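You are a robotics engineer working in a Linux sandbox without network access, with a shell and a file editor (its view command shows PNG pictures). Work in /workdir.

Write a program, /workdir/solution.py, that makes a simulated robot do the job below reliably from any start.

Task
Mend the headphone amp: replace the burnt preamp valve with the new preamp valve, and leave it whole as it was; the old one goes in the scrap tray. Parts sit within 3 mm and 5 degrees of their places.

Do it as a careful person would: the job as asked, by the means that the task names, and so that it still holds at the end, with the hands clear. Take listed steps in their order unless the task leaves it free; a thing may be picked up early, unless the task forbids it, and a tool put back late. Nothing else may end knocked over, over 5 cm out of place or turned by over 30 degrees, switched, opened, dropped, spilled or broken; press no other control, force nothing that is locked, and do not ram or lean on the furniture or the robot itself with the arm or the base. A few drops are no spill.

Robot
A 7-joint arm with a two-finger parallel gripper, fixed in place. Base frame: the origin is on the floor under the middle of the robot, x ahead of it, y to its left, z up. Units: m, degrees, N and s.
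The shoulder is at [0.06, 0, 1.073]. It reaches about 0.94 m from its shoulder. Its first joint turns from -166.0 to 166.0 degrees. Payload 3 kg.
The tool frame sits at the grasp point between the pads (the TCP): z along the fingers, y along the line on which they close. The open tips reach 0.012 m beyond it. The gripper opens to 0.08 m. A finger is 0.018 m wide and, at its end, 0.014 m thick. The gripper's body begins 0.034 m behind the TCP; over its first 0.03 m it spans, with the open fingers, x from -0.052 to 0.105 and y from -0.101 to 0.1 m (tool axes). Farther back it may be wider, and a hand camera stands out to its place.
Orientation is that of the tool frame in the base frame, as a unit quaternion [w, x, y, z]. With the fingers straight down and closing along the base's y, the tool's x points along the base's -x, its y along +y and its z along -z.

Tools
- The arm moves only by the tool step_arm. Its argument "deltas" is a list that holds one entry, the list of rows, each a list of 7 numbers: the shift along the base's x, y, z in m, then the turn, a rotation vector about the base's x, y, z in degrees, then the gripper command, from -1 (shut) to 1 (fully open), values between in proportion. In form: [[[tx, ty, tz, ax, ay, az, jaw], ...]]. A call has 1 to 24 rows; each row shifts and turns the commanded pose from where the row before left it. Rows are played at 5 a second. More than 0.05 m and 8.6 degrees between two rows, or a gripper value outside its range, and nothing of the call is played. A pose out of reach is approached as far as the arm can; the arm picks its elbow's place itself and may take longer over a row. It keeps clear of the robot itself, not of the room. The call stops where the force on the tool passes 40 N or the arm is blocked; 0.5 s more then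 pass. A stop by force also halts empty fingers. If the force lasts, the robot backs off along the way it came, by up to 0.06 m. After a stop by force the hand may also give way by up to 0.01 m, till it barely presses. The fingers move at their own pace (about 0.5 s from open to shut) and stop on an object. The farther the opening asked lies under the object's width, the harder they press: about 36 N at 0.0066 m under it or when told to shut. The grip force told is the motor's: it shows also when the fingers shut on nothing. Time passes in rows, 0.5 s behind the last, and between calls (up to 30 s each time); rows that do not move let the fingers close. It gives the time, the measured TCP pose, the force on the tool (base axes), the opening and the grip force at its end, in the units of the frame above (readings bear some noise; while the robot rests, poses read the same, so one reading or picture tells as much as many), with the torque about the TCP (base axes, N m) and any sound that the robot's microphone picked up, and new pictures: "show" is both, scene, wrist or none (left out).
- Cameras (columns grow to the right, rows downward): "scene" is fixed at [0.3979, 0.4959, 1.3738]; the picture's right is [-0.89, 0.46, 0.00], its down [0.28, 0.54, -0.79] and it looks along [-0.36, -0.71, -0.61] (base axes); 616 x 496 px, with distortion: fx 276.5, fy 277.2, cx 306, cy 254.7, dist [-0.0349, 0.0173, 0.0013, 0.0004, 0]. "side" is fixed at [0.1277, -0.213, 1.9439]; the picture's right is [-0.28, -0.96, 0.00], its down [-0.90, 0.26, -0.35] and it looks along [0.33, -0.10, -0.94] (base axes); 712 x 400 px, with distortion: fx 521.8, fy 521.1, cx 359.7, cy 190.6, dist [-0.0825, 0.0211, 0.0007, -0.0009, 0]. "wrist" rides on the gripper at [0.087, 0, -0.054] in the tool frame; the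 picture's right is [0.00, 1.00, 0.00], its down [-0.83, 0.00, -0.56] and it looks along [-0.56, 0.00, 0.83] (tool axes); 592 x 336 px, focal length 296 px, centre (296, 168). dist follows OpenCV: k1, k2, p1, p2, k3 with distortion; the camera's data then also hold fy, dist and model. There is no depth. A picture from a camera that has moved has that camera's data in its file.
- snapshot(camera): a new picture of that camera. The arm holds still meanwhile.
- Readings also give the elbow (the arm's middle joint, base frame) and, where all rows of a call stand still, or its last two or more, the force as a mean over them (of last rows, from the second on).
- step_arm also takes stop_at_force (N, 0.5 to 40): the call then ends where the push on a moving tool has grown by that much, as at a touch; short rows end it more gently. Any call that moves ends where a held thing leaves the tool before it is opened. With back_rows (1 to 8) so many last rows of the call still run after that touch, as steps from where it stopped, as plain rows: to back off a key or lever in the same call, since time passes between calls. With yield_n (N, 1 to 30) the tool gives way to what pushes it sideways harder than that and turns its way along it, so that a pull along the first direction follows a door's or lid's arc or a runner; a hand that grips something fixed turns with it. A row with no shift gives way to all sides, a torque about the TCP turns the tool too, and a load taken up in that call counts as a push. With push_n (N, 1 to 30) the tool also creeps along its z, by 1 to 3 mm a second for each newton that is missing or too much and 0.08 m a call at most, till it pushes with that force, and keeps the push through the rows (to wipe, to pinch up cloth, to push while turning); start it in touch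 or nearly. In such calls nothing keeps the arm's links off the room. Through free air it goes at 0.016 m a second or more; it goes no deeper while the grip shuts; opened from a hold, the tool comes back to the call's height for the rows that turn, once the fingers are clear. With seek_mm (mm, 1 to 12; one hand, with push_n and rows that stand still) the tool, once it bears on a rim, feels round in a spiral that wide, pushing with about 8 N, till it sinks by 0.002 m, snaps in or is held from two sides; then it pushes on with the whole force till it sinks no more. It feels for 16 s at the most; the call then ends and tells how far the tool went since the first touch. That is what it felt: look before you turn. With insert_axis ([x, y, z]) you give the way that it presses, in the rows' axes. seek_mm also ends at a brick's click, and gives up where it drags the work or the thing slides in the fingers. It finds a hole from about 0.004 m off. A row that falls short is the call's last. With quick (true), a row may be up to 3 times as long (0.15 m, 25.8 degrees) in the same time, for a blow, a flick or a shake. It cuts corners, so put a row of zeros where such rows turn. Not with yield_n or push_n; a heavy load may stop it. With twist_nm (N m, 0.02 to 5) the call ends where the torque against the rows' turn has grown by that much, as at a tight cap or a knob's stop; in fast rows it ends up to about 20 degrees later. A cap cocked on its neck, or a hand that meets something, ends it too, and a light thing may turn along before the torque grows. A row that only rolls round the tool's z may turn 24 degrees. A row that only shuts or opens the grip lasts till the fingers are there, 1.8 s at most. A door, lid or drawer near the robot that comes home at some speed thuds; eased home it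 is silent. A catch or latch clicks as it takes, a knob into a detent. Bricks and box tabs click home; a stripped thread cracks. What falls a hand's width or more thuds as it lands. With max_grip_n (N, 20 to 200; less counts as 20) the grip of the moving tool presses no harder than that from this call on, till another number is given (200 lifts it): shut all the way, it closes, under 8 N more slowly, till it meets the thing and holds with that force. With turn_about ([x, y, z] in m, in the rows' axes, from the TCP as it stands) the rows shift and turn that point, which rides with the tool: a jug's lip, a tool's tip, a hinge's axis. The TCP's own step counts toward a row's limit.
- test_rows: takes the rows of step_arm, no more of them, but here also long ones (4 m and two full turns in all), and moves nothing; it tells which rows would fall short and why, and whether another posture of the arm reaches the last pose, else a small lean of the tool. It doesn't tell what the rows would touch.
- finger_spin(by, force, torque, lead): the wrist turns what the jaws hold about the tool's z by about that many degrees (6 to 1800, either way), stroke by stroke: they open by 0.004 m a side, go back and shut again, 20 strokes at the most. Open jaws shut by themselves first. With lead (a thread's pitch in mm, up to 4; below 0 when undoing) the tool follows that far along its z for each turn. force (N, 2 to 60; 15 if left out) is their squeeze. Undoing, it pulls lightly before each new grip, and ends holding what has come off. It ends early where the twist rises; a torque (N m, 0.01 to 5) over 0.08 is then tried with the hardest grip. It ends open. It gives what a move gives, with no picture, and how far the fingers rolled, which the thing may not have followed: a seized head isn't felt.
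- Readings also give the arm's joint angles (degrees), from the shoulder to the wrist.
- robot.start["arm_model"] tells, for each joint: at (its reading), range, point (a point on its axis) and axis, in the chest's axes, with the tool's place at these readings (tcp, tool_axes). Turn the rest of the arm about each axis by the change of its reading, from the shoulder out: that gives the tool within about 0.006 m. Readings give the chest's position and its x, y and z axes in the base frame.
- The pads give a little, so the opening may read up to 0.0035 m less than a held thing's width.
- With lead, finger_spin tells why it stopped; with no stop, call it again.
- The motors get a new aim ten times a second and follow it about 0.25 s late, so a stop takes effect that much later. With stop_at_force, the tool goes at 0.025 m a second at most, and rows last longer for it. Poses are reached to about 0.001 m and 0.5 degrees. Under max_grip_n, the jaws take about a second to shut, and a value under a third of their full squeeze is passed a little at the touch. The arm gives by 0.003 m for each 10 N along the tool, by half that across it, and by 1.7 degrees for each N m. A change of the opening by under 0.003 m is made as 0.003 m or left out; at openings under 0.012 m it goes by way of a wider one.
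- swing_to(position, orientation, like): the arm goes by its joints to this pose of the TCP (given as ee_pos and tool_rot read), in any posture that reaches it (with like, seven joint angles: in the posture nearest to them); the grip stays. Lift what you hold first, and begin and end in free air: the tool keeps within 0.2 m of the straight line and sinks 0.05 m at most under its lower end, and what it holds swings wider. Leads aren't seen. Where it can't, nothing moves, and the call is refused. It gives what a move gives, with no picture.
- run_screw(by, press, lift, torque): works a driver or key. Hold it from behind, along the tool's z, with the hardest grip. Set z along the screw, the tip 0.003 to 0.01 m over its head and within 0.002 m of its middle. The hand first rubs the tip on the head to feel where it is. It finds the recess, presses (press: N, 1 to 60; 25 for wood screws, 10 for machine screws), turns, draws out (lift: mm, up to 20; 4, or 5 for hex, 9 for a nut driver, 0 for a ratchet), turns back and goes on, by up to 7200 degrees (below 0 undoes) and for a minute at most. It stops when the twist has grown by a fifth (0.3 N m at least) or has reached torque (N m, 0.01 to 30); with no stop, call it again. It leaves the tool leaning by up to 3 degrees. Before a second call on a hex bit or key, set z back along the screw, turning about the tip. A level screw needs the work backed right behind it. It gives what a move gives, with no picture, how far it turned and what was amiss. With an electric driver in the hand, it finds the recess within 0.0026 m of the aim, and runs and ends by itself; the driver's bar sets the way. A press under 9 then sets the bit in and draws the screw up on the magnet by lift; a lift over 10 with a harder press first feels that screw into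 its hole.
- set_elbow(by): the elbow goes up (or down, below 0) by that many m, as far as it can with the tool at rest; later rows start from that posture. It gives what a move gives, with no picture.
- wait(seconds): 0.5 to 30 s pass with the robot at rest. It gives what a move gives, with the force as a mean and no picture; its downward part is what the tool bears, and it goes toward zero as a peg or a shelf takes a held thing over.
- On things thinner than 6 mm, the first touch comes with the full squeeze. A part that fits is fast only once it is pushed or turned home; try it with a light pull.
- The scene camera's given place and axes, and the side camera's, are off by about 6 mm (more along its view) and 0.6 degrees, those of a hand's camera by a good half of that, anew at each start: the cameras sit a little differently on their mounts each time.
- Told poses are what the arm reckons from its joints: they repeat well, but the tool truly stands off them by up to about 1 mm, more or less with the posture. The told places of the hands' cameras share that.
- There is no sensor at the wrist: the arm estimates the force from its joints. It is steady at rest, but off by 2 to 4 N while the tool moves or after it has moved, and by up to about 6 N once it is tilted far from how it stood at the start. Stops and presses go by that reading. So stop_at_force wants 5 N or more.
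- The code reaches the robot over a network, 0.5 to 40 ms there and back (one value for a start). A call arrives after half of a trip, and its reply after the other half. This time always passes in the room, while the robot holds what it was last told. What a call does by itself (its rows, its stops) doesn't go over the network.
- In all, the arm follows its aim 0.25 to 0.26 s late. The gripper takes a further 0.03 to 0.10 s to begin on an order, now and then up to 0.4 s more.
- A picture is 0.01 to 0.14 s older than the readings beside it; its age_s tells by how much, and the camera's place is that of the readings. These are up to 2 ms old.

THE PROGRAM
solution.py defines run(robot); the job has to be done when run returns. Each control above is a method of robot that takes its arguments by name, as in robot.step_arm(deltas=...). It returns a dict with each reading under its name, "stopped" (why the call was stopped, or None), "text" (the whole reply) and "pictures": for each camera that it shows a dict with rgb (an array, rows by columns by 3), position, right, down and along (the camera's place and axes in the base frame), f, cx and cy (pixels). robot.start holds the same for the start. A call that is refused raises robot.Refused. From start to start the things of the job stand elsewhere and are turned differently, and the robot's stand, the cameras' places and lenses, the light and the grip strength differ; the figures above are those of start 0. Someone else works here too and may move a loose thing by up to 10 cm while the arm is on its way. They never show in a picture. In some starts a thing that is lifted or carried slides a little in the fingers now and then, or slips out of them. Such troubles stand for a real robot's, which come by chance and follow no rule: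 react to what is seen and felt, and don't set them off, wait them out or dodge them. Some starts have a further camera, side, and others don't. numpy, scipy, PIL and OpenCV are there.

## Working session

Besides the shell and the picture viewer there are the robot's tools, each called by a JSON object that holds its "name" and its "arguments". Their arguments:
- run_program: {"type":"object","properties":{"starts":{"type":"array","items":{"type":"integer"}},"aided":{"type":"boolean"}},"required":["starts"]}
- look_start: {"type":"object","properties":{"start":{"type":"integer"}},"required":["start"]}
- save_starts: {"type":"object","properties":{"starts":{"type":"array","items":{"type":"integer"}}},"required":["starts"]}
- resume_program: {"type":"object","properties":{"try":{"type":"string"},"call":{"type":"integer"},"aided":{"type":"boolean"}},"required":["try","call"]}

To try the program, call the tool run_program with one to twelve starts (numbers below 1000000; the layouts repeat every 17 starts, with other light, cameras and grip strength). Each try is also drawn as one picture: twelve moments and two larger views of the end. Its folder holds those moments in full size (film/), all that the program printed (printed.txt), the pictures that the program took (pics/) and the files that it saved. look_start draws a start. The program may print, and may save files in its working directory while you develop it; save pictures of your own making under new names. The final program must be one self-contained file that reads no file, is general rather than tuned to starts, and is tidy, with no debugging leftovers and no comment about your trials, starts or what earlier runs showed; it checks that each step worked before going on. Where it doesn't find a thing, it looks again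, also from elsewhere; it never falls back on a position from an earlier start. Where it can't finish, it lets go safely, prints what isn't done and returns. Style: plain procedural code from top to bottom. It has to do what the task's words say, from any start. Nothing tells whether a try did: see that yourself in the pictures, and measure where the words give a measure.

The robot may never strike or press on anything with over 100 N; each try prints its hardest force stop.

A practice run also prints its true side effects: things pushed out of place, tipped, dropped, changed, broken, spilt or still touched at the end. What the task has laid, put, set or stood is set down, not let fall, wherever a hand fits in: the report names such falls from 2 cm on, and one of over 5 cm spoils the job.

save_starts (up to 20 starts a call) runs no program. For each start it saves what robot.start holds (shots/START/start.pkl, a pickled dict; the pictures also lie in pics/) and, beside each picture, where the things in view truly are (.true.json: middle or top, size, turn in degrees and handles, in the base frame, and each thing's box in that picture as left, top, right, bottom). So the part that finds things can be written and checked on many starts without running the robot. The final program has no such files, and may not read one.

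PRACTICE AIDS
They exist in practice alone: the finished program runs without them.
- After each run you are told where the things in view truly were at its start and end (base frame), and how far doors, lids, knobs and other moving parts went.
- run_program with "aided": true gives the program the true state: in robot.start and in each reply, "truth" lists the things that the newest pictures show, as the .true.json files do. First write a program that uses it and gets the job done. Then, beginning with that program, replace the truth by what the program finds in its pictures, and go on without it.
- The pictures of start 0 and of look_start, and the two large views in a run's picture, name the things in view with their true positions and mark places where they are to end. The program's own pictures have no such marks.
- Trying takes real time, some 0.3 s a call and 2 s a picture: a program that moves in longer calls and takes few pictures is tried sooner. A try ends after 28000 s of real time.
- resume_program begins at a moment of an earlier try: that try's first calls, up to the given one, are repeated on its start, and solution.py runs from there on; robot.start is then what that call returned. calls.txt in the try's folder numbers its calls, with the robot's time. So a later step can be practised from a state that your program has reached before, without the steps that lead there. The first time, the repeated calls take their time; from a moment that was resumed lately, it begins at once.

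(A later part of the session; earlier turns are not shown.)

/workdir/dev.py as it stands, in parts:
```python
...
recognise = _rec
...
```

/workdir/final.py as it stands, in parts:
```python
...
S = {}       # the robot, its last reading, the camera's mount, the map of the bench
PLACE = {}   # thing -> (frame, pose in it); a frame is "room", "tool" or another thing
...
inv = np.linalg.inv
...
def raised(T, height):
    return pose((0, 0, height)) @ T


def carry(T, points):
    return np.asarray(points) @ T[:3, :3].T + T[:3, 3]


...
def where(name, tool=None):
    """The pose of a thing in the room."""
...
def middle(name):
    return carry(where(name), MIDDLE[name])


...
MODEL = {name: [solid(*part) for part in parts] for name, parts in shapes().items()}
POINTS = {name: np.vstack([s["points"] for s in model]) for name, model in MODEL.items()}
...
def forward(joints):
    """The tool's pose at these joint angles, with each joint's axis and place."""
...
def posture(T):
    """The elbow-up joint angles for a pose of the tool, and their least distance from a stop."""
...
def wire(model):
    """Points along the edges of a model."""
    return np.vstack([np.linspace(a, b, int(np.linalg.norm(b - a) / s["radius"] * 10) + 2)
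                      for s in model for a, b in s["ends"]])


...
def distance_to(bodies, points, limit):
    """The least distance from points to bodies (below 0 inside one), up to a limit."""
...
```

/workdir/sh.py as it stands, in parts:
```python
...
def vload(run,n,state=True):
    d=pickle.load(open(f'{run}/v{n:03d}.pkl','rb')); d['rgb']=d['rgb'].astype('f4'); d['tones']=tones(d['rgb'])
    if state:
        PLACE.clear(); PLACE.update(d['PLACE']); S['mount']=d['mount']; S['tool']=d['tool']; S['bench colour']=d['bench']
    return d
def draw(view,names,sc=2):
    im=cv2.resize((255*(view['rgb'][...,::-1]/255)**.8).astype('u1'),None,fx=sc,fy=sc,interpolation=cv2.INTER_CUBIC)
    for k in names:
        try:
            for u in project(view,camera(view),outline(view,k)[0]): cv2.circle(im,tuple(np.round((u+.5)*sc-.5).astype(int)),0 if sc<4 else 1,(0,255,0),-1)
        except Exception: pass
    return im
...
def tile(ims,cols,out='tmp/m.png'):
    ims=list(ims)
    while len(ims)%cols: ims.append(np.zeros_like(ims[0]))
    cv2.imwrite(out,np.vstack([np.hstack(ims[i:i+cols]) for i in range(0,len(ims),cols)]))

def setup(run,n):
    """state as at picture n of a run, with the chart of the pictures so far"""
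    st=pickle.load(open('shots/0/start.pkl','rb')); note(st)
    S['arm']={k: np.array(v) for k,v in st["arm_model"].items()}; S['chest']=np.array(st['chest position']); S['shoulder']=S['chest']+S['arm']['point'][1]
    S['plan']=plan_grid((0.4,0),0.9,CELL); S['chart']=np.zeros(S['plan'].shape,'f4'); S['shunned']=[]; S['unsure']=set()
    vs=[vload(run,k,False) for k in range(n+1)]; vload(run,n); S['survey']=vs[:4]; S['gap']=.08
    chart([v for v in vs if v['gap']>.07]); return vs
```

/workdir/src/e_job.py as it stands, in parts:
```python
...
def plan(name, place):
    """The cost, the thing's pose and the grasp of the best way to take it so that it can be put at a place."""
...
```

```bash
cd /workdir && cat sh.py brief.py summ.py; ls runs; python brief.py 015_start6 | head -120
```

```text
import sys,pickle,traceback
src=open('final.py').read(); exec(src)
np.set_printoptions(precision=2, suppress=True, linewidth=170)
def vload(run,n,state=True):
    d=pickle.load(open(f'{run}/v{n:03d}.pkl','rb')); d['rgb']=d['rgb'].astype('f4'); d['tones']=tones(d['rgb'])
    if state:
        PLACE.clear(); PLACE.update(d['PLACE']); S['mount']=d['mount']; S['tool']=d['tool']; S['bench colour']=d['bench']
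    return d
def draw(view,names,sc=2):
    im=cv2.resize((255*(view['rgb'][...,::-1]/255)**.8).astype('u1'),None,fx=sc,fy=sc,interpolation=cv2.INTER_CUBIC)
    for k in names:
        try:
            for u in project(view,camera(view),outline(view,k)[0]): cv2.circle(im,tuple(np.round((u+.5)*sc-.5).astype(int)),0 if sc<4 else 1,(0,255,0),-1)
        except Exception: pass
    return im
def crop(view,name,sc=4,w=400,h=400,ov=True):
    im=np.pad(draw(view,[name] if ov else [],sc),((h,h),(w,w),(0,0))); c=(project(view,camera(view),carry(where(name,view['tool']),MIDDLE[name])).clip(0,[592,336])*sc).astype(int)+[w,h]
    return im[c[1]-h//2:c[1]+h//2,c[0]-w//2:c[0]+w//2]
def tile(ims,cols,out='tmp/m.png'):
    ims=list(ims)
    while len(ims)%cols: ims.append(np.zeros_like(ims[0]))
    cv2.imwrite(out,np.vstack([np.hstack(ims[i:i+cols]) for i in range(0,len(ims),cols)]))

def setup(run,n):
    """state as at picture n of a run, with the chart of the pictures so far"""
    st=pickle.load(open('shots/0/start.pkl','rb')); note(st)
    S['arm']={k: np.array(v) for k,v in st["arm_model"].items()}; S['chest']=np.array(st['chest position']); S['shoulder']=S['chest']+S['arm']['point'][1]
    S['plan']=plan_grid((0.4,0),0.9,CELL); S['chart']=np.zeros(S['plan'].shape,'f4'); S['shunned']=[]; S['unsure']=set()
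    vs=[vload(run,k,False) for k in range(n+1)]; vload(run,n); S['survey']=vs[:4]; S['gap']=.08
    chart([v for v in vs if v['gap']>.07]); return vs
import sys,re
# brief.py run_dir [from_time] [to_time]
L=open(f'/workdir/runs/{sys.argv[1]}/log.txt').read().splitlines()
t0=float(sys.argv[2]) if len(sys.argv)>2 else 0; t1=float(sys.argv[3]) if len(sys.argv)>3 else 1e9
for l in L:
    m=re.match(r'\[ *([\d.]+) c\d+\] *(.*)',l)
    if not m or not t0<=float(m[1])<=t1: continue
    s=re.sub(' +',' ',m[2]).replace('[ ','[').replace(' ]',']')
    if re.match('lifted|ferried|locate|STOP|let go|take|agree (amp|board|tray)',s): continue
    s=re.sub(r' moved \[[^\]]*\] \[[^\]]*\]','',s).split('|')[0]
    print(int(float(m[1])),s[:140])
import sys,glob,re
for d in sorted(glob.glob(f'/workdir/runs/{sys.argv[1]}_*'),key=lambda d:int(d.split('start')[-1])):
    L=open(d+'/log.txt').read().splitlines(); print('==',d.split('/')[-1],L[-1])
    low={}
    for i,l in enumerate(L):
        if re.search('TROUBLE|DROP|REFUSED|SOUND|Traceback|passed its limit|push t|left the|lying',l): print('  ',re.sub(' +',' ',l)[:150])
        m=re.search(r'in hand (\w+) (\d+) ([\d.]+) \[([^\]]*)\] (\S+)',l)
        if m:
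            v=[float(x) for x in m[4].split()]
            if max(map(abs,v))>1.2 or abs(float(m[5]))>1.5 or float(m[3])<.35: print('  ',re.sub(' +',' ',l)[:150])
        m=re.search(r'plan (\w+) \w+ (\S+)',l)
        if m and float(m[2])>10: print('  ',re.sub(' +',' ',l)[:150])
002_start3
003_start3
004_start3
005_start9
006_start0
006_start1
006_start2
006_start4
006_start5
006_start6
006_start7
006_start8
007_start3
008_start3
009_start3
010_start3
011_start0
011_start1
011_start2
011_start3
012_start10
012_start11
012_start13
012_start14
012_start15
012_start16
012_start7
012_start8
013_start10
013_start12
013_start13
013_start14
013_start16
013_start7
014_start4
014_start5
014_start6
014_start9
015_start4
015_start5
015_start6
015_start9
17 recognise amp [0, 1, 2, 3] [(0.49, 580, -382, 805), (0.23, 565, -391, 805), (0.2, 577, -366, 805), (0.2, 585, -371, 805)]
42 recognise amp [4, 5, 6] [(0.47, 582, -383, 805), (0.21, 591, -372, 805), (0.2, 589, -388, 805), (0.19, 565, -389, 805)]
75 found amp room [581.3 -383.2 805.1] lean 0.0 yaw -119.2
75 mount [0.5 0.5 -6.3] [0. -1.1 -1.9]
75 recognise tray [0, 1, 2, 3] [(0.66, 619, -5, 752), (0.65, 619, -5, 752), (0.46, 614, -6, 752), (0.45, 614, -6, 752)]
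92 found tray room [618.9 -3.6 752.1] lean 0.0 yaw 98.1
92 recognise board [0, 1, 2, 3] [(0.76, 623, -142, 749), (0.76, 623, -142, 749), (0.76, 623, -142, 749), (0.75, 623, -142, 749)]
102 found board room [623.6 -143. 749.] lean 0.0 yaw 2.5
102 recognise new [0, 1, 2, 3] [(0.67, 622, -116, 758), (0.58, 621, -119, 756), (0.44, 624, -117, 757), (0.42, 627, -115, 746)]
125 agree new [15, 16, 17] 0.59 col 0.58 err [-0.2 -0.5 0.5] lean 90.0/90
125 found new room [622.6 -116.8 756.5] lean 90.0 yaw -107.7
125 plan new board inf 0.0s
125 plan new lying 11.7 1.9s [-11.1 0. 10.5] tilt 65 hand 25 [-12. 42. 0. 102. 3. 61. 4.]
136 agree new [18] 0.58 col 0.62 err [-0.4 -1.5 0.5] lean 90.0/90
145 put new lying
150 DROP new foot [453. -182.5 785.8] amp frame [-112.6 -189.5 46.]
150 TROUBLE the new valve slipped out of the fingers 
171 agree new [19, 20, 21] 0.13 col 0.21 err [-18.8 -4.8 35.3] lean 94.4/90
171 agree new [19, 20, 21] 0.00 col 0.00 err [64.5 -192.3 70.8] lean 0.0/90
171 agree new [19, 20, 21] 0.07 col 0.05 err [125.2 31.4 27.4] lean 2.4/90
171 recognise new [19, 20, 21] [(0.54, 496, -182, 750), (0.4, 498, -184, 749), (0.39, 497, -184, 749), (0.35, 497, -176, 748)]
171 found new room [496.1 -182.3 750.3] lean 90.9 yaw -116.8
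171 plan new board 10.7 0.2s [-7. 0. 35.] tilt 45 hand 46 [-22. 45. 0. 100. -2. 80. -2.]
181 TROUBLE the arm was stopped in row 7: the force on the tool passed i 
181 plan new board 10.7 0.2s [-7. 0. 35.] tilt 45 hand 46 [-22. 45. 0. 100. -2. 80. -2.]
186 TROUBLE the arm was stopped in row 7: the force on the tool passed i 
186 plan new board 10.7 0.2s [-7. 0. 35.] tilt 45 hand 46 [-22. 45. 0. 100. -2. 80. -2.]
191 TROUBLE the arm was stopped in row 7: the force on the tool passed i 
191 plan new board 10.7 0.2s [-7. 0. 35.] tilt 45 hand 46 [-22. 45. 0. 100. -2. 80. -2.]
195 TROUBLE the arm was stopped in row 7: the force on the tool passed i 
195 plan new board 10.7 0.2s [-7. 0. 35.] tilt 45 hand 46 [-22. 45. 0. 100. -2. 80. -2.]
200 TROUBLE the arm was stopped in row 7: the force on the tool passed i 
200 Traceback (most recent call last):
200 end cpu 36
```

```bash
cd /workdir && grep -n "STOP\|TROUBLE" runs/015_start6/log.txt | tail -12; ls runs/015_start6 | head -50; tail -12 runs/015_start6/calls.txt; ls runs/015_start6/film
```

```text
28:[ 150.4 c74] TROUBLE the new valve slipped out of the fingers | tcp [ 463.1 -185.1  797.4] F [1.6, 1.8, 0.6] gap 0 gf 0.0 J [-17  24  -6 129  -2  52  -7]
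37:[ 181.5 c89]    STOP stopped in row 7: the force on the tool passed its limit at 40 N (the readings are from after the stop); the c z 0.8245 F [-1.1, 1.9, 3.2] gap 0.0799
38:[ 181.5 c89] TROUBLE the arm was stopped in row 7: the force on the tool passed i | tcp [ 503.8 -184.4  824.5] F [-1.1, 1.9, 3.2] gap 0.0799 gf 0.0 J [-20  38  -1 102  -2  86  -2]
41:[ 186.3 c92]    STOP stopped in row 7: the force on the tool passed its limit at 40 N (the readings are from after the stop); the c z 0.8233 F [0.9, 0.9, 0.1] gap 0.0799
42:[ 186.3 c92] TROUBLE the arm was stopped in row 7: the force on the tool passed i | tcp [ 503.9 -184.7  823.3] F [0.9, 0.9, 0.1] gap 0.0799 gf 0.0 J [-21  38  -1 103  -2  85  -2]
45:[ 191.1 c95]    STOP stopped in row 7: the force on the tool passed its limit at 40 N (the readings are from after the stop); the c z 0.8245 F [0.8, 1.6, 0.7] gap 0.0799
46:[ 191.1 c95] TROUBLE the arm was stopped in row 7: the force on the tool passed i | tcp [ 502.7 -184.7  824.5] F [0.8, 1.6, 0.7] gap 0.0799 gf 0.2 J [-20  37  -2 103  -2  86  -3]
49:[ 195.9 c98]    STOP stopped in row 7: the force on the tool passed its limit at 43 N (the readings are from after the stop); the c z 0.817 F [-0.5, 2.0, 1.6] gap 0.0799
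50:[ 195.9 c98] TROUBLE the arm was stopped in row 7: the force on the tool passed i | tcp [ 506.2 -185.7  817. ] F [-0.5, 2.0, 1.6] gap 0.0799 gf 0.1 J [-20  37  -2 105  -2  81   0]
53:[ 200.7 c101]    STOP stopped in row 7: the force on the tool passed its limit at 40 N (the readings are from after the stop); the c z 0.8241 F [0.1, 1.7, -0.4] gap 0.0799
54:[ 200.7 c101] TROUBLE the arm was stopped in row 7: the force on the tool passed i | tcp [ 503.1 -184.4  824.1] F [0.1, 1.7, -0.4] gap 0.0799 gf 0.0 J [-21  38  -1 103  -2  86  -2]
calls.txt
film
film.png
log.txt
pics
printed.txt
solution.py
v000.pkl
v001.pkl
v002.pkl
v003.pkl
v004.pkl
v005.pkl
v006.pkl
v007.pkl
v008.pkl
v009.pkl
v010.pkl
v011.pkl
v012.pkl
v013.pkl
v014.pkl
v015.pkl
v016.pkl
v017.pkl
v018.pkl
v019.pkl
v020.pkl
v021.pkl
90 183.4 s step_arm
91 184.2 s swing_to
92 186.3 s step_arm
93 188.3 s step_arm
94 189.0 s swing_to
95 191.1 s step_arm
96 193.0 s step_arm
97 193.8 s swing_to
98 195.9 s step_arm
99 197.8 s step_arm
100 198.7 s swing_to
101 200.7 s step_arm
00_0s.png
01_11s.png
02_36s.png
03_54s.png
04_67s.png
05_87s.png
06_98s.png
07_123s.png
08_141s.png
09_157s.png
10_189s.png
11_201s.png
```

View /workdir/runs/015_start6/film/11_201s.png

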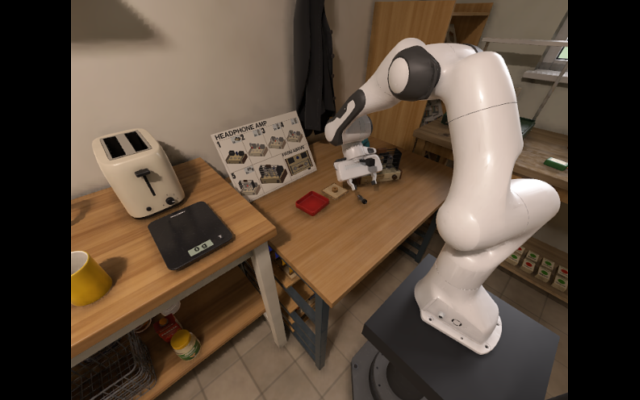

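```bash
cd /workdir && cat > t10.py <<'E'
exec(open('sh.py').read())
vs=setup('runs/015_start6',21)
PLACE['new']=('room',where('new'))
S['unsure']=set()
print(PLACE['new'][1], middle('new'))
locv=[vload('runs/015_start6',k,False) for k in (19,20,21)]
PLACE['new']=('room',recognise('new',locv,np.array([.46,-.18,.75]),.16)[0][1])
print(middle('new'))
c,T,g=plan('new','board'); tool=T@g
print(c,tool, posture(tool))
print('amp',where('amp'))
for dz in (0,.02,.04,.06,.07,.08,.1,.15,.2):
    t=raised(tool,dz)
    for k,s in enumerate(MODEL['hand']):
        pts=carry(t,wire([s]))
        print(dz,k,round(distance_to([(n,where(n)) for n in PLACE if n!='new'],pts,.1)*1000),end=' | ')
    print()
j=posture(tool)[0]; print(forward(j)[2]); 
print('guard in tool frame'); P=carry(inv(raised(tool,.07))@where('guard'),POINTS['guard']); print(P.min(0),P.max(0))
print(S['arm'])
E
OMP_NUM_THREADS=1 python t10.py
```

```text
[[-0.    0.26  0.97  0.45]
 [-0.    0.97 -0.26 -0.18]
 [-1.   -0.   -0.    0.79]
 [ 0.    0.    0.    1.  ]] [ 0.48 -0.19  0.79]
[ 0.5  -0.18  0.75]
11.018911004685377 [[-0.66  0.32 -0.68  0.5 ]
 [ 0.22  0.95  0.23 -0.18]
 [ 0.72  0.   -0.69  0.76]
 [ 0.    0.    0.    1.  ]] (array([-21.71,  45.62,   0.  , 100.19,  -2.33,  80.24,  -1.82]), np.float64(53.37991282765086))
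amp [[-0.49  0.87  0.    0.56]
 [-0.87 -0.49 -0.   -0.37]
 [-0.   -0.    1.    0.74]
 [ 0.    0.    0.    1.  ]]
0 0 3 | 0 1 3 | 0 2 6 | 0 3 89 | 
0.02 0 8 | 0.02 1 18 | 0.02 2 9 | 0.02 3 100 | 
0.04 0 7 | 0.04 1 26 | 0.04 2 11 | 0.04 3 100 | 
0.06 0 5 | 0.06 1 26 | 0.06 2 12 | 0.06 3 100 | 
0.07 0 7 | 0.07 1 31 | 0.07 2 16 | 0.07 3 100 | 
0.08 0 4 | 0.08 1 36 | 0.08 2 16 | 0.08 3 100 | 
0.1 0 18 | 0.1 1 44 | 0.1 2 20 | 0.1 3 100 | 
0.15 0 42 | 0.15 1 44 | 0.15 2 59 | 0.15 3 100 | 
0.2 0 89 | 0.2 1 66 | 0.2 2 100 | 0.2 3 100 | 
[[ 0.06 -0.    1.07]
 [ 0.06 -0.    1.07]
 [ 0.27 -0.08  1.29]
 [ 0.32 -0.11  1.24]
 [ 0.59 -0.21  0.96]
 [ 0.59 -0.21  0.96]
 [ 0.57 -0.21  0.83]]
guard in tool frame
[-0.14 -0.25 -0.15] [-0.01 -0.07 -0.03]
{'at': array([-84.01, -13.07,  -3.07, 121.75,  -0.72,  71.36, -86.75]), 'range': array([[-164.,  164.],
       [ -99.,   99.],
       [-164.,  164.],
       [   6.,  174.],
       [-164.,  164.],
       [ -33.,  179.],
       [-209.,  119.]]), 'point': array([[ 0.06,  0.  ,  0.  ],
       [ 0.06,  0.  ,  0.  ],
       [ 0.05,  0.07,  0.31],
       [ 0.06, -0.01,  0.33],
       [ 0.08, -0.4 ,  0.28],
       [ 0.08, -0.4 ,  0.28],
       [ 0.08, -0.49,  0.17]]), 'axis': array([[ 0.  ,  0.  ,  1.  ],
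       [ 0.99,  0.1 ,  0.  ],
       [-0.02,  0.22,  0.97],
       [ 1.  ,  0.05,  0.01],
       [ 0.05, -0.95, -0.32],
       [ 1.  ,  0.06,  0.  ],
       [ 0.  ,  0.  , -1.  ]]), 'slides': array([False, False, False, False, False, False, False]), 'tcp': array([ 0.08, -0.49,  0.07]), 'tool_axes': array([[-1.,  0., -0.],
       [ 0.,  1.,  0.],
       [ 0.,  0., -1.]])}
```

```bash
cd /workdir && for s in 4 5 9; do echo == $s; python brief.py 015_start$s 140 | grep -v "^[0-9]* \(plan\|put\|in hand\)" | cut -c1-130 | head -60; done
```

```text
== 4
175 agree new [20, 21, 22] 0.44 col 0.47 err [-1.1 -0.5 0.2] lean 90.5/90
175 agree new [20, 21, 22] 0.00 col 0.00 err [119.6 -187.2 71.1] lean 0.0/90
175 agree new [20, 21, 22] 0.06 col 0.03 err [114.5 148.7 36.2] lean 19.8/90
175 recognise new [20, 21, 22] [(0.38, 463, -247, 750), (0.31, 466, -241, 750), (0.24, 465, -248, 749), (0.21, 469, -243, 748)]
175 found new room [464. -245.2 750.2] lean 90.5 yaw -144.6
187 agree new [23] 0.40 col 0.47 err [-0.9 -1. 0.2] lean 90.5/90
233 agree new [25, 26, 27] 0.40 col 0.34 err [-0.3 0. -0.4] lean 0.4/0
233 agree new [25, 26, 27] 0.00 col 0.00 err [6.6 -343.2 41.1] lean 0.0/0
233 agree new [25, 26, 27] 0.40 col 0.34 err [-0.3 0.1 -0.4] lean 0.4/0
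233 recognise new [25, 26, 27] [(0.41, 580, -90, 777), (0.41, 580, -90, 777), (0.41, 580, -90, 777), (0.41, 580, -90, 777)]
233 found new board [580.2 -90.4 777.8] lean 0.0 yaw 90.2
264 DROP guard foot [409.9 -295.2 774.8] amp frame [100.4 -200.7 34.7]
293 DROP shield foot [550.5 -356.2 862.] amp frame [-0.6 -85. 121.9]
293 TROUBLE the valve shield slipped out of the fingers 
311 agree shield [31, 32, 33] 0.12 col 0.28 err [1.7 1.2 127.1] lean 3.3/0
311 agree shield [31, 32, 33] 0.17 col 0.35 err [40.3 -69.5 64.8] lean 1.4/0
311 recognise shield [31, 32, 33] [(0.73, 552, -362, 774), (0.73, 552, -362, 774), (0.73, 552, -363, 774), (0.72, 552, -363, 774)]
332 agree shield [34, 35, 36] 0.62 col 0.43 err [-0.3 -0.4 0.3] lean 0.2/0
332 found shield room [551.7 -362.4 773.3] lean 0.2 yaw 180.0
359 DROP old foot [606.4 58.3 781.2] amp frame [-229.7 -434.8 41.]
359 TROUBLE the burnt valve slipped out of the fingers 
370 recognise tray [38, 39] [(0.49, 610, 39, 752), (0.48, 610, 39, 752), (0.4, 616, 44, 752), (0.39, 616, 44, 752)]
370 found tray room [610.4 38.6 752.1] lean 0.0 yaw -79.7
388 agree old [40, 41, 42] 0.11 col 0.10 err [-2. 15.4 39.3] lean 43.7/90
388 agree old [40, 41, 42] 0.00 col 0.00 err [-27.6 -460.1 67.2] lean 0.0/90
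388 recognise old [40, 41, 42] [(0.58, 614, 29, 755), (0.33, 615, 29, 753), (0.3, 618, 28, 752), (0.22, 568, -98, 762)]
388 found old tray [613.8 29. 754.7] lean 89.3 yaw 1.7
448 agree new [46, 47, 48] 0.58 col 0.59 err [0.3 -0.3 0.1] lean 1.8/2
448 found new amp [586.5 -433.2 819.] lean 0.0 yaw -154.5
454 agree shield [49] 0.69 col 0.67 err [-0.4 -0.3 0.3] lean 0.2/0
469 DROP shield foot [561.7 -382.1 862.7] amp frame [0.6 -57. 122.4]
469 TROUBLE the valve shield slipped out of the fingers 
487 agree shield [51, 52, 53] 0.14 col 0.30 err [11.8 -26.5 116.8] lean 2.1/0
487 agree shield [51, 52, 53] 0.19 col 0.40 err [41.6 -84.3 52.9] lean 5.1/0
487 recognise shield [51, 52, 53] [(0.74, 550, -356, 773), (0.73, 550, -356, 773), (0.73, 550, -356, 773), (0.73, 550, -356, 773)]
509 agree shield [54, 55, 56] 0.63 col 0.45 err [0. 0.2 0.3] lean 0.2/0
509 found shield room [550. -355.8 773.3] lean 0.2 yaw 180.0
516 agree shield [57] 0.70 col 0.71 err [-0.3 0.3 0.3] lean 0.2/0
559 agree shield [60, 61, 62] 0.54 col 0.36 err [-0.1 0.3 0.3] lean 0.1/0
559 found shield amp [586.3 -433. 823.3] lean 0.0 yaw -154.5
566 agree guard [63] 0.64 col 0.69 err [2.9 2.5 -1.5] lean 0.5/0
578 DROP guard foot [518.1 -341.5 832.3] amp frame [22.1 -112. 92.]
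578 TROUBLE the valve guard slipped out of the fingers 
596 agree guard [64, 65, 66] 0.06 col 0.14 err [2.3 26.5 92.2] lean 1.2/64
596 agree guard [64, 65, 66] 0.06 col 0.11 err [67.3 -61.9 63.6] lean 1.3/64
596 recognise guard [64, 65, 66] [(0.26, 505, -340, 782), (0.17, 514, -329, 757), (0.16, 497, -337, 764), (0.16, 507, -354, 791)]
616 agree guard [67, 68, 69] 0.22 col 0.40 err [-15.3 28.9 -7.4] lean 90.7/64
616 agree guard [67, 68, 69] 0.09 col 0.18 err [67.4 -56.4 58.1] lean 2.9/64
616 recognise guard [67, 68, 69] [(0.26, 503, -346, 771), (0.21, 502, -345, 773), (0.17, 502, -373, 796), (0.12, 509, -362, 794)]
640 recognise guard [70, 71, 72, 73] [(0.09, 702, 429, 814), (0.08, 716, 439, 797), (0.08, 685, 438, 799), (0.08, 703, 434, 808)]
660 agree guard [74, 75, 76] 0.05 col 0.32 err [184.2 804.2 17.7] lean 7.2/64
660 agree guard [74, 75, 76] 0.00 col 0.00 err [70.3 -62. 56.8] lean 0.0/64
660 recognise guard [74, 75, 76] [(0.08, 747, 502, 829), (0.07, 748, 508, 811), (0.07, 750, 509, 796), (0.07, 745, 505, 804)]
678 agree guard [77, 78, 79] 0.06 col 0.26 err [81.1 810.1 -35.9] lean 86.2/64
678 agree guard [77, 78, 79] 0.00 col 0.00 err [70.3 -62. 56.8] lean 0.0/64
678 recognise guard [77, 78, 79] [(0.09, 631, 432, 805), (0.08, 651, 435, 799), (0.08, 630, 434, 800), (0.07, 745, 439, 806)]
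698 recognise guard [80, 81, 82, 83] [(0.19, 492, -353, 805), (0.19, 488, -357, 805), (0.18, 499, -333, 778), (0.14, 490, -334, 78
719 agree guard [84, 85, 86] 0.14 col 0.31 err [-17.8 18.2 3.1] lean 2.9/64
719 agree guard [84, 85, 86] 0.07 col 0.13 err [72.7 -67.3 60.1] lean 2.3/64
719 recognise guard [84, 85, 86] [(0.22, 546, -392, 760), (0.2, 519, -384, 790), (0.19, 502, -352, 755), (0.19, 510, -372, 802)]
== 5
173 agree new [20, 21, 22] 0.49 col 0.33 err [-0.6 -0.6 -0.4] lean 0.3/0
173 found new board [596. -41. 777.8] lean 0.0 yaw -83.8
228 DROP shield foot [448.7 -462. 862.] amp frame [0. -56.7 121.9]
228 TROUBLE the valve shield slipped out of the fingers 
244 agree shield [26, 27, 28] 0.18 col 0.35 err [118.9 159. 132.7] lean 2.8/90
244 agree shield [26, 27, 28] 0.19 col 0.45 err [158.8 201.2 79.] lean 4.2/90
244 recognise shield [26, 27, 28] [(0.26, 277, -592, 754), (0.24, 361, -590, 812), (0.24, 277, -590, 752), (0.23, 297, -539, 779)]
261 agree shield [29, 30, 31] 0.23 col 0.48 err [-52.9 26.3 9.7] lean 173.9/90
261 agree shield [29, 30, 31] 0.00 col 0.00 err [152. 202.9 67.1] lean 0.0/90
261 recognise shield [29, 30, 31] [(0.27, 258, -571, 820), (0.26, 258, -571, 820), (0.26, 257, -571, 819), (0.26, 259, -570, 819)]
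278 agree shield [32, 33, 34] 0.21 col 0.32 err [-69.2 47.4 65.6] lean 5.7/90
278 agree shield [32, 33, 34] 0.11 col 0.08 err [163.8 204. 63.9] lean 2.7/90
278 recognise shield [32, 33, 34] [(0.41, 330, -619, 756), (0.4, 330, -619, 756), (0.4, 330, -619, 756), (0.21, 333, -603, 763)]
296 recognise shield [35, 36, 37, 38] [(0.45, 749, 352, 768), (0.44, 746, 356, 762), (0.43, 654, -200, 763), (0.39, 745, 349, 778)
316 agree shield [39, 40, 41] 0.26 col 0.50 err [410.9 971.7 5.8] lean 166.9/90
316 agree shield [39, 40, 41] 0.00 col 0.00 err [152. 202.9 67.1] lean 0.0/90
316 recognise shield [39, 40, 41] [(0.44, 866, 282, 788), (0.44, 869, 286, 789), (0.43, 875, 291, 784), (0.42, 869, 290, 782)]
330 agree shield [42, 43, 44] 0.46 col 0.47 err [534.3 897.8 37.] lean 8.8/90
330 found shield room [864.3 278.8 793.] lean 8.8 yaw 90.2
330 TROUBLE the hand has no room to take the valve shield 
346 agree shield [45, 46, 47] 0.46 col 0.48 err [530.5 896.1 41.7] lean 14.3/90
346 found shield room [860.5 277.1 797.7] lean 14.3 yaw 90.7
346 TROUBLE the hand has no room to take the valve shield 
361 agree shield [48, 49, 50] 0.46 col 0.44 err [532.4 892.9 42.2] lean 14.4/90
361 found shield room [862.4 273.9 798.2] lean 14.4 yaw 90.2
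361 TROUBLE the hand has no room to take the valve shield 
378 agree shield [51, 52, 53] 0.51 col 0.51 err [537.8 898.5 28.1] lean 21.6/90
378 found shield room [867.8 279.5 784.1] lean 21.6 yaw 91.3
378 TROUBLE the hand has no room to take the valve shield 
395 agree shield [54, 55, 56] 0.50 col 0.52 err [539.7 898.2 22.5] lean 24.4/90
395 found shield room [869.7 279.2 778.5] lean 24.4 yaw 92.0
395 TROUBLE the hand has no room to take the valve shield 
395 Traceback (most recent call last):
395 end cpu 82
== 9
141 DROP new foot [516.8 278.7 782.5] amp frame [-272.7 258. 42.5]
141 TROUBLE the new valve slipped out of the fingers 
151 found board room [605.5 330.7 749.] lean 0.0 yaw -48.8
170 agree new [21, 22, 23] 0.08 col 0.11 err [-18.8 -27.6 20.1] lean 106.0/97
170 agree new [21, 22, 23] 0.00 col 0.00 err [171.6 -351.6 63.] lean 0.0/97
170 agree new [21, 22, 23] 0.07 col 0.06 err [34.4 6.4 16.] lean 5.5/97
170 recognise new [21, 22, 23] [(0.52, 564, 325, 758), (0.33, 567, 323, 756), (0.32, 565, 328, 759), (0.28, 567, 329, 761)]
170 found new room [563.8 325. 758.4] lean 95.5 yaw 156.4
185 agree new [24] 0.57 col 0.62 err [0.1 0.6 0.1] lean 95.5/97
228 agree new [26, 27, 28] 0.47 col 0.42 err [0. -0.4 -0.] lean 90.7/90
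228 agree new [26, 27, 28] 0.00 col 0.00 err [249.6 -272.6 71.] lean 0.0/90
228 agree new [26, 27, 28] 0.04 col 0.03 err [127.6 90.1 31.6] lean 10.8/90
228 recognise new [26, 27, 28] [(0.45, 485, 245, 750), (0.31, 483, 248, 751), (0.26, 488, 246, 749), (0.26, 487, 248, 750)]
228 found new room [485.4 245.1 750.] lean 90.7 yaw 138.2
239 agree new [29] 0.47 col 0.41 err [-0.3 -0.1 0.] lean 90.7/90
285 agree new [31, 32, 33] 0.47 col 0.36 err [-0.6 0.6 -0.1] lean 0.7/0
285 agree new [31, 32, 33] 0.00 col 0.00 err [130.6 -354.6 41.] lean 0.0/0
285 agree new [31, 32, 33] 0.48 col 0.36 err [-0.6 0.6 -0.2] lean 0.4/0
285 recognise new [31, 32, 33] [(0.49, 605, 330, 778), (0.49, 605, 330, 778), (0.49, 605, 330, 778), (0.48, 605, 330, 778)]
285 found new board [605.5 329.8 777.8] lean 0.0 yaw -48.6
312 DROP guard foot [608.7 37.1 882.2] amp frame [-137.4 37.7 142.2]
312 TROUBLE the valve guard slipped out of the fingers 
328 agree guard [35, 36, 37] 0.04 col 0.17 err [-54. -115.9 166.] lean 4.3/90
328 agree guard [35, 36, 37] 0.09 col 0.24 err [74.9 -175.9 87.2] lean 0.5/90
328 recognise guard [35, 36, 37] [(0.16, 641, 123, 769), (0.14, 641, 117, 774), (0.14, 638, 190, 773), (0.12, 654, 121, 801)]
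346 agree guard [38, 39, 40] 0.12 col 0.19 err [-30.8 -21.4 4.7] lean 3.7/90
346 agree guard [38, 39, 40] 0.06 col 0.18 err [66.8 -176.5 80.4] lean 2.3/90
346 recognise guard [38, 39, 40] [(0.1, 637, 159, 808), (0.09, 637, 153, 810), (0.07, 630, 160, 808), (0.07, 672, 216, 774)]
368 recognise guard [41, 42, 43, 44] [(0.09, 619, 183, 751), (0.09, 624, 177, 763), (0.08, 418, 643, 806), (0.08, 589, 167, 764)]
390 agree guard [45, 46, 47] 0.10 col 0.20 err [-42.8 23.9 -10.] lean 85.6/90
390 agree guard [45, 46, 47] 0.06 col 0.16 err [72.5 -172.3 81.3] lean 3.8/90
390 recognise guard [45, 46, 47] [(0.19, 654, 174, 770), (0.14, 647, 185, 766), (0.1, 679, 207, 764), (0.07, 638, 197, 770)]
408 agree guard [48, 49, 50] 0.12 col 0.23 err [-42.7 18.1 12.7] lean 89.6/90
408 agree guard [48, 49, 50] 0.05 col 0.12 err [65.6 -175.5 88.1] lean 2.2/90
408 recognise guard [48, 49, 50] [(0.13, 663, 190, 782), (0.11, 662, 195, 778), (0.09, 610, 153, 777), (0.07, 675, 150, 793)]
430 agree guard [51, 52, 53] 0.03 col 0.11 err [-258.1 487.3 34.6] lean 6.0/90
430 agree guard [51, 52, 53] 0.00 col 0.00 err [68.9 -178.4 77.5] lean 0.0/90
430 recognise guard [51, 52, 53] [(0.08, 569, 651, 797), (0.08, 569, 652, 804), (0.05, 535, 679, 796), (0.05, 524, 690, 804)]
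449 agree guard [54, 55, 56] 0.07 col 0.21 err [-60.1 19.5 3.7] lean 89.5/90
449 agree guard [54, 55, 56] 0.06 col 0.13 err [66.2 -180.1 86.1] lean 0.8/90
449 recognise guard [54, 55, 56] [(0.13, 647, 185, 775), (0.13, 650, 189, 793), (0.12, 642, 178, 809), (0.09, 679, 212, 775)]
469 agree guard [57, 58, 59] 0.05 col 0.17 err [29.3 68.5 -9.] lean 92.9/90
469 agree guard [57, 58, 59] 0.07 col 0.19 err [68.8 -179.6 70.4] lean 2.1/90
469 recognise guard [57, 58, 59] [(0.14, 686, 184, 781), (0.1, 686, 196, 786), (0.09, 678, 211, 763), (0.08, 687, 198, 795)]
488 agree guard [60, 61, 62] 0.06 col 0.37 err [-354.3 628.7 23.7] lean 4.7/90
488 agree guard [60, 61, 62] 0.00 col 0.00 err [68.9 -178.4 77.5] lean 0.0/90
488 recognise guard [60, 61, 62] [(0.07, 304, 873, 819), (0.07, 300, 886, 797), (0.06, 299, 876, 810), (0.06, 327, 885, 774)]
509 recognise guard [63, 64, 65, 66] [(0.15, 616, 168, 809), (0.13, 618, 168, 812), (0.1, 629, 196, 782), (0.09, 652, 219, 786)]
509 TROUBLE the valve guard is not to be found 
530 agree guard [67, 68, 69] 0.04 col 0.16 err [-56. -115. 170.5] lean 3.8/90
530 agree guard [67, 68, 69] 0.09 col 0.24 err [72.4 -173.1 92.3] lean 0.4/90
530 recognise guard [67, 68, 69] [(0.25, 642, 189, 767), (0.14, 639, 190, 770), (0.11, 649, 117, 800), (0.11, 677, 111, 806)]
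550 agree guard [70, 71, 72] 0.15 col 0.28 err [-26.3 33.7 5.4] lean 90.0/90
550 agree guard [70, 71, 72] 0.06 col 0.12 err [71.8 -172.9 74.9] lean 2.8/90
550 recognise guard [70, 71, 72] [(0.13, 652, 179, 768), (0.12, 645, 188, 771), (0.1, 678, 211, 764), (0.07, 663, 141, 802)]
570 recognise guard [73, 74, 75, 76] [(0.09, 250, 728, 794), (0.08, 614, 184, 761), (0.08, 669, 221, 755), (0.07, 670, 227, 770)]
591 agree guard [77, 78, 79] 0.05 col 0.33 err [-417.4 578.2 12.5] lean 12.7/90
591 agree guard [77, 78, 79] 0.00 col 0.00 err [68.9 -178.4 77.5] lean 0.0/90
591 recognise guard [77, 78, 79] [(0.05, 258, 732, 781), (0.05, 258, 731, 791), (0.04, 313, 862, 812), (0.04, 311, 781, 795)]
612 agree guard [80, 81, 82] 0.09 col 0.16 err [-58.3 34.7 -5.6] lean 90.5/90
```

```bash
cd /workdir && for d in runs/00[4-9]* runs/01[0-5]*; do echo "$d: $(grep -h 'TROUBLE\|DROP' $d/log.txt 2>/dev/null | sed 's/|.*//; s/\[ *\([0-9]*\)\.[0-9] c[0-9]*\] TROUBLE the/\1/; s/\[.*DROP.*/D/' | cut -c1-32 | head -5 | tr '\n' ';')"; done
```

```text
runs/004_start3: 
runs/005_start9: 
runs/006_start0: 
runs/006_start1: 
runs/006_start2: 
runs/006_start4: 
runs/006_start5: 
runs/006_start6: 
runs/006_start7: 
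runs/006_start8: 
runs/007_start3: 226 valve shield does not go dow;233 valve shield does not go dow;240 valve shield does not go dow;248 valve shield does not go dow;255 valve shield does not go dow;
runs/008_start3: 427 new valve does not go down i;682 new valve does not go down i;1342 arm fell short ;1346 arm was stopped in row 4: t;1350 arm was stopped in row 4: t;
runs/009_start3: 
runs/010_start3: 
runs/011_start0: 437 valve guard is not where it ;
runs/011_start1: 
runs/011_start2: 
runs/011_start3: 
runs/012_start10: 120 hand has no room to take the;120 hand has no room to take the;120 hand has no room to take the;120 hand has no room to take the;120 hand has no room to take the;
runs/012_start11: 307 valve guard slipped out of t;
runs/012_start13: 281 valve guard slipped out of t;368 valve shield slipped out of ;
runs/012_start14: 117 hand has no room to take the;117 hand has no room to take the;117 hand has no room to take the;117 hand has no room to take the;117 hand has no room to take the;
runs/012_start15: 
runs/012_start16: 323 arm fell short ;325 arm fell short ;
runs/012_start7: 113 hand has no room to take the;113 hand has no room to take the;113 hand has no room to take the;113 hand has no room to take the;113 hand has no room to take the;
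runs/012_start8: 
runs/013_start10: 
runs/013_start12: 438 valve shield slipped out of ;491 hand has no room to take the;510 hand has no room to take the;529 hand has no room to take the;555 valve shield is not where it;
runs/013_start13: 
runs/013_start14: 422 fingers met something on the;503 valve guard is not where it ;
runs/013_start16: 
runs/013_start7: 
runs/014_start4: 196 valve guard slipped out of t;249 valve guard slipped out of t;D;326 valve shield slipped out of ;D;
runs/014_start5: D;202 valve guard slipped out of t;D;247 valve shield slipped out of ;288 hand has no room to take the;
runs/014_start6: D;148 new valve slipped out of the;251 valve guard slipped out of t;308 hand has no room to take the;328 hand has no room to take the;
runs/014_start9: D;139 new valve slipped out of the;209 new valve slipped out of the;306 new valve is not where it wa;D;
runs/015_start4: D;D;293 valve shield slipped out of ;D;359 burnt valve slipped out of t;
runs/015_start5: D;228 valve shield slipped out of ;330 hand has no room to take the;346 hand has no room to take the;361 hand has no room to take the;
runs/015_start6: D;150 new valve slipped out of the;181 arm was stopped in row 7: th;186 arm was stopped in row 7: th;191 arm was stopped in row 7: th;
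runs/015_start9: D;141 new valve slipped out of the;D;312 valve guard slipped out of t;509 valve guard is not to be fou;
```

```bash
cd /workdir && python brief.py 014_start6 240 340 | cut -c1-140; cat > t11.py <<'E'
exec(open('sh.py').read())
ims=[]
for run,ns in (('runs/015_start4',(67,68,69)),('runs/015_start9',(45,46,47)),('runs/015_start5',(32,33,34))):
    for n in ns:
        v=vload(run,n); ims.append(draw(v,[],1))
tile(ims,3)
print([ (t['name'],{k:x for k,x in t.items() if k!='name'}) for t in vload('runs/015_start9',45)['truth'] if 'guard' in t['name']])
E
OMP_NUM_THREADS=1 python t11.py
```

```text
251 TROUBLE the valve guard slipped out of the fingers 
268 agree guard [28, 29, 30] 0.32 col 0.37 err [-0.5 0.4 21.6] lean 0.2/0
268 agree guard [28, 29, 30] 0.63 col 0.51 err [-0.5 0.2 -0.4] lean 0.0/0
268 recognise guard [28, 29, 30] [(0.35, 558, -384, 800), (0.35, 558, -384, 800), (0.24, 602, -374, 794), (0.11, 496, -487, 776)]
268 found guard amp [563.5 -373.4 845.3] lean 0.0 yaw -119.4
268 plan guard 2.1 0.2s [0. 0. 107.] tilt 0 hand 0 [-37. 26. 0. 110. 0. 44. -97.]
294 put guard aside
299 in hand guard 32 0.67 [0.5 0.1 -0.2] -0.3 err [-0.1 -0.5 0.6] lean 0.3/0
308 plan shield inf 1.1s
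308 TROUBLE the hand has no room to take the valve shield 
328 agree shield [33, 34, 35] 0.70 col 0.58 err [-0.4 -0.2 -0.2] lean 0.1/0
328 found shield amp [563.6 -373.7 822.8] lean 0.0 yaw -119.2
328 plan shield inf 1.1s
328 TROUBLE the hand has no room to take the valve shield 
[('valve guard', {'centre': [0.668, 0.153, 0.768], 'size': [0.175, 0.056, 0.111], 'yaw': 37.0, 'tilt': 90, 'foot_top_z': [0.74, 0.796]})]
```

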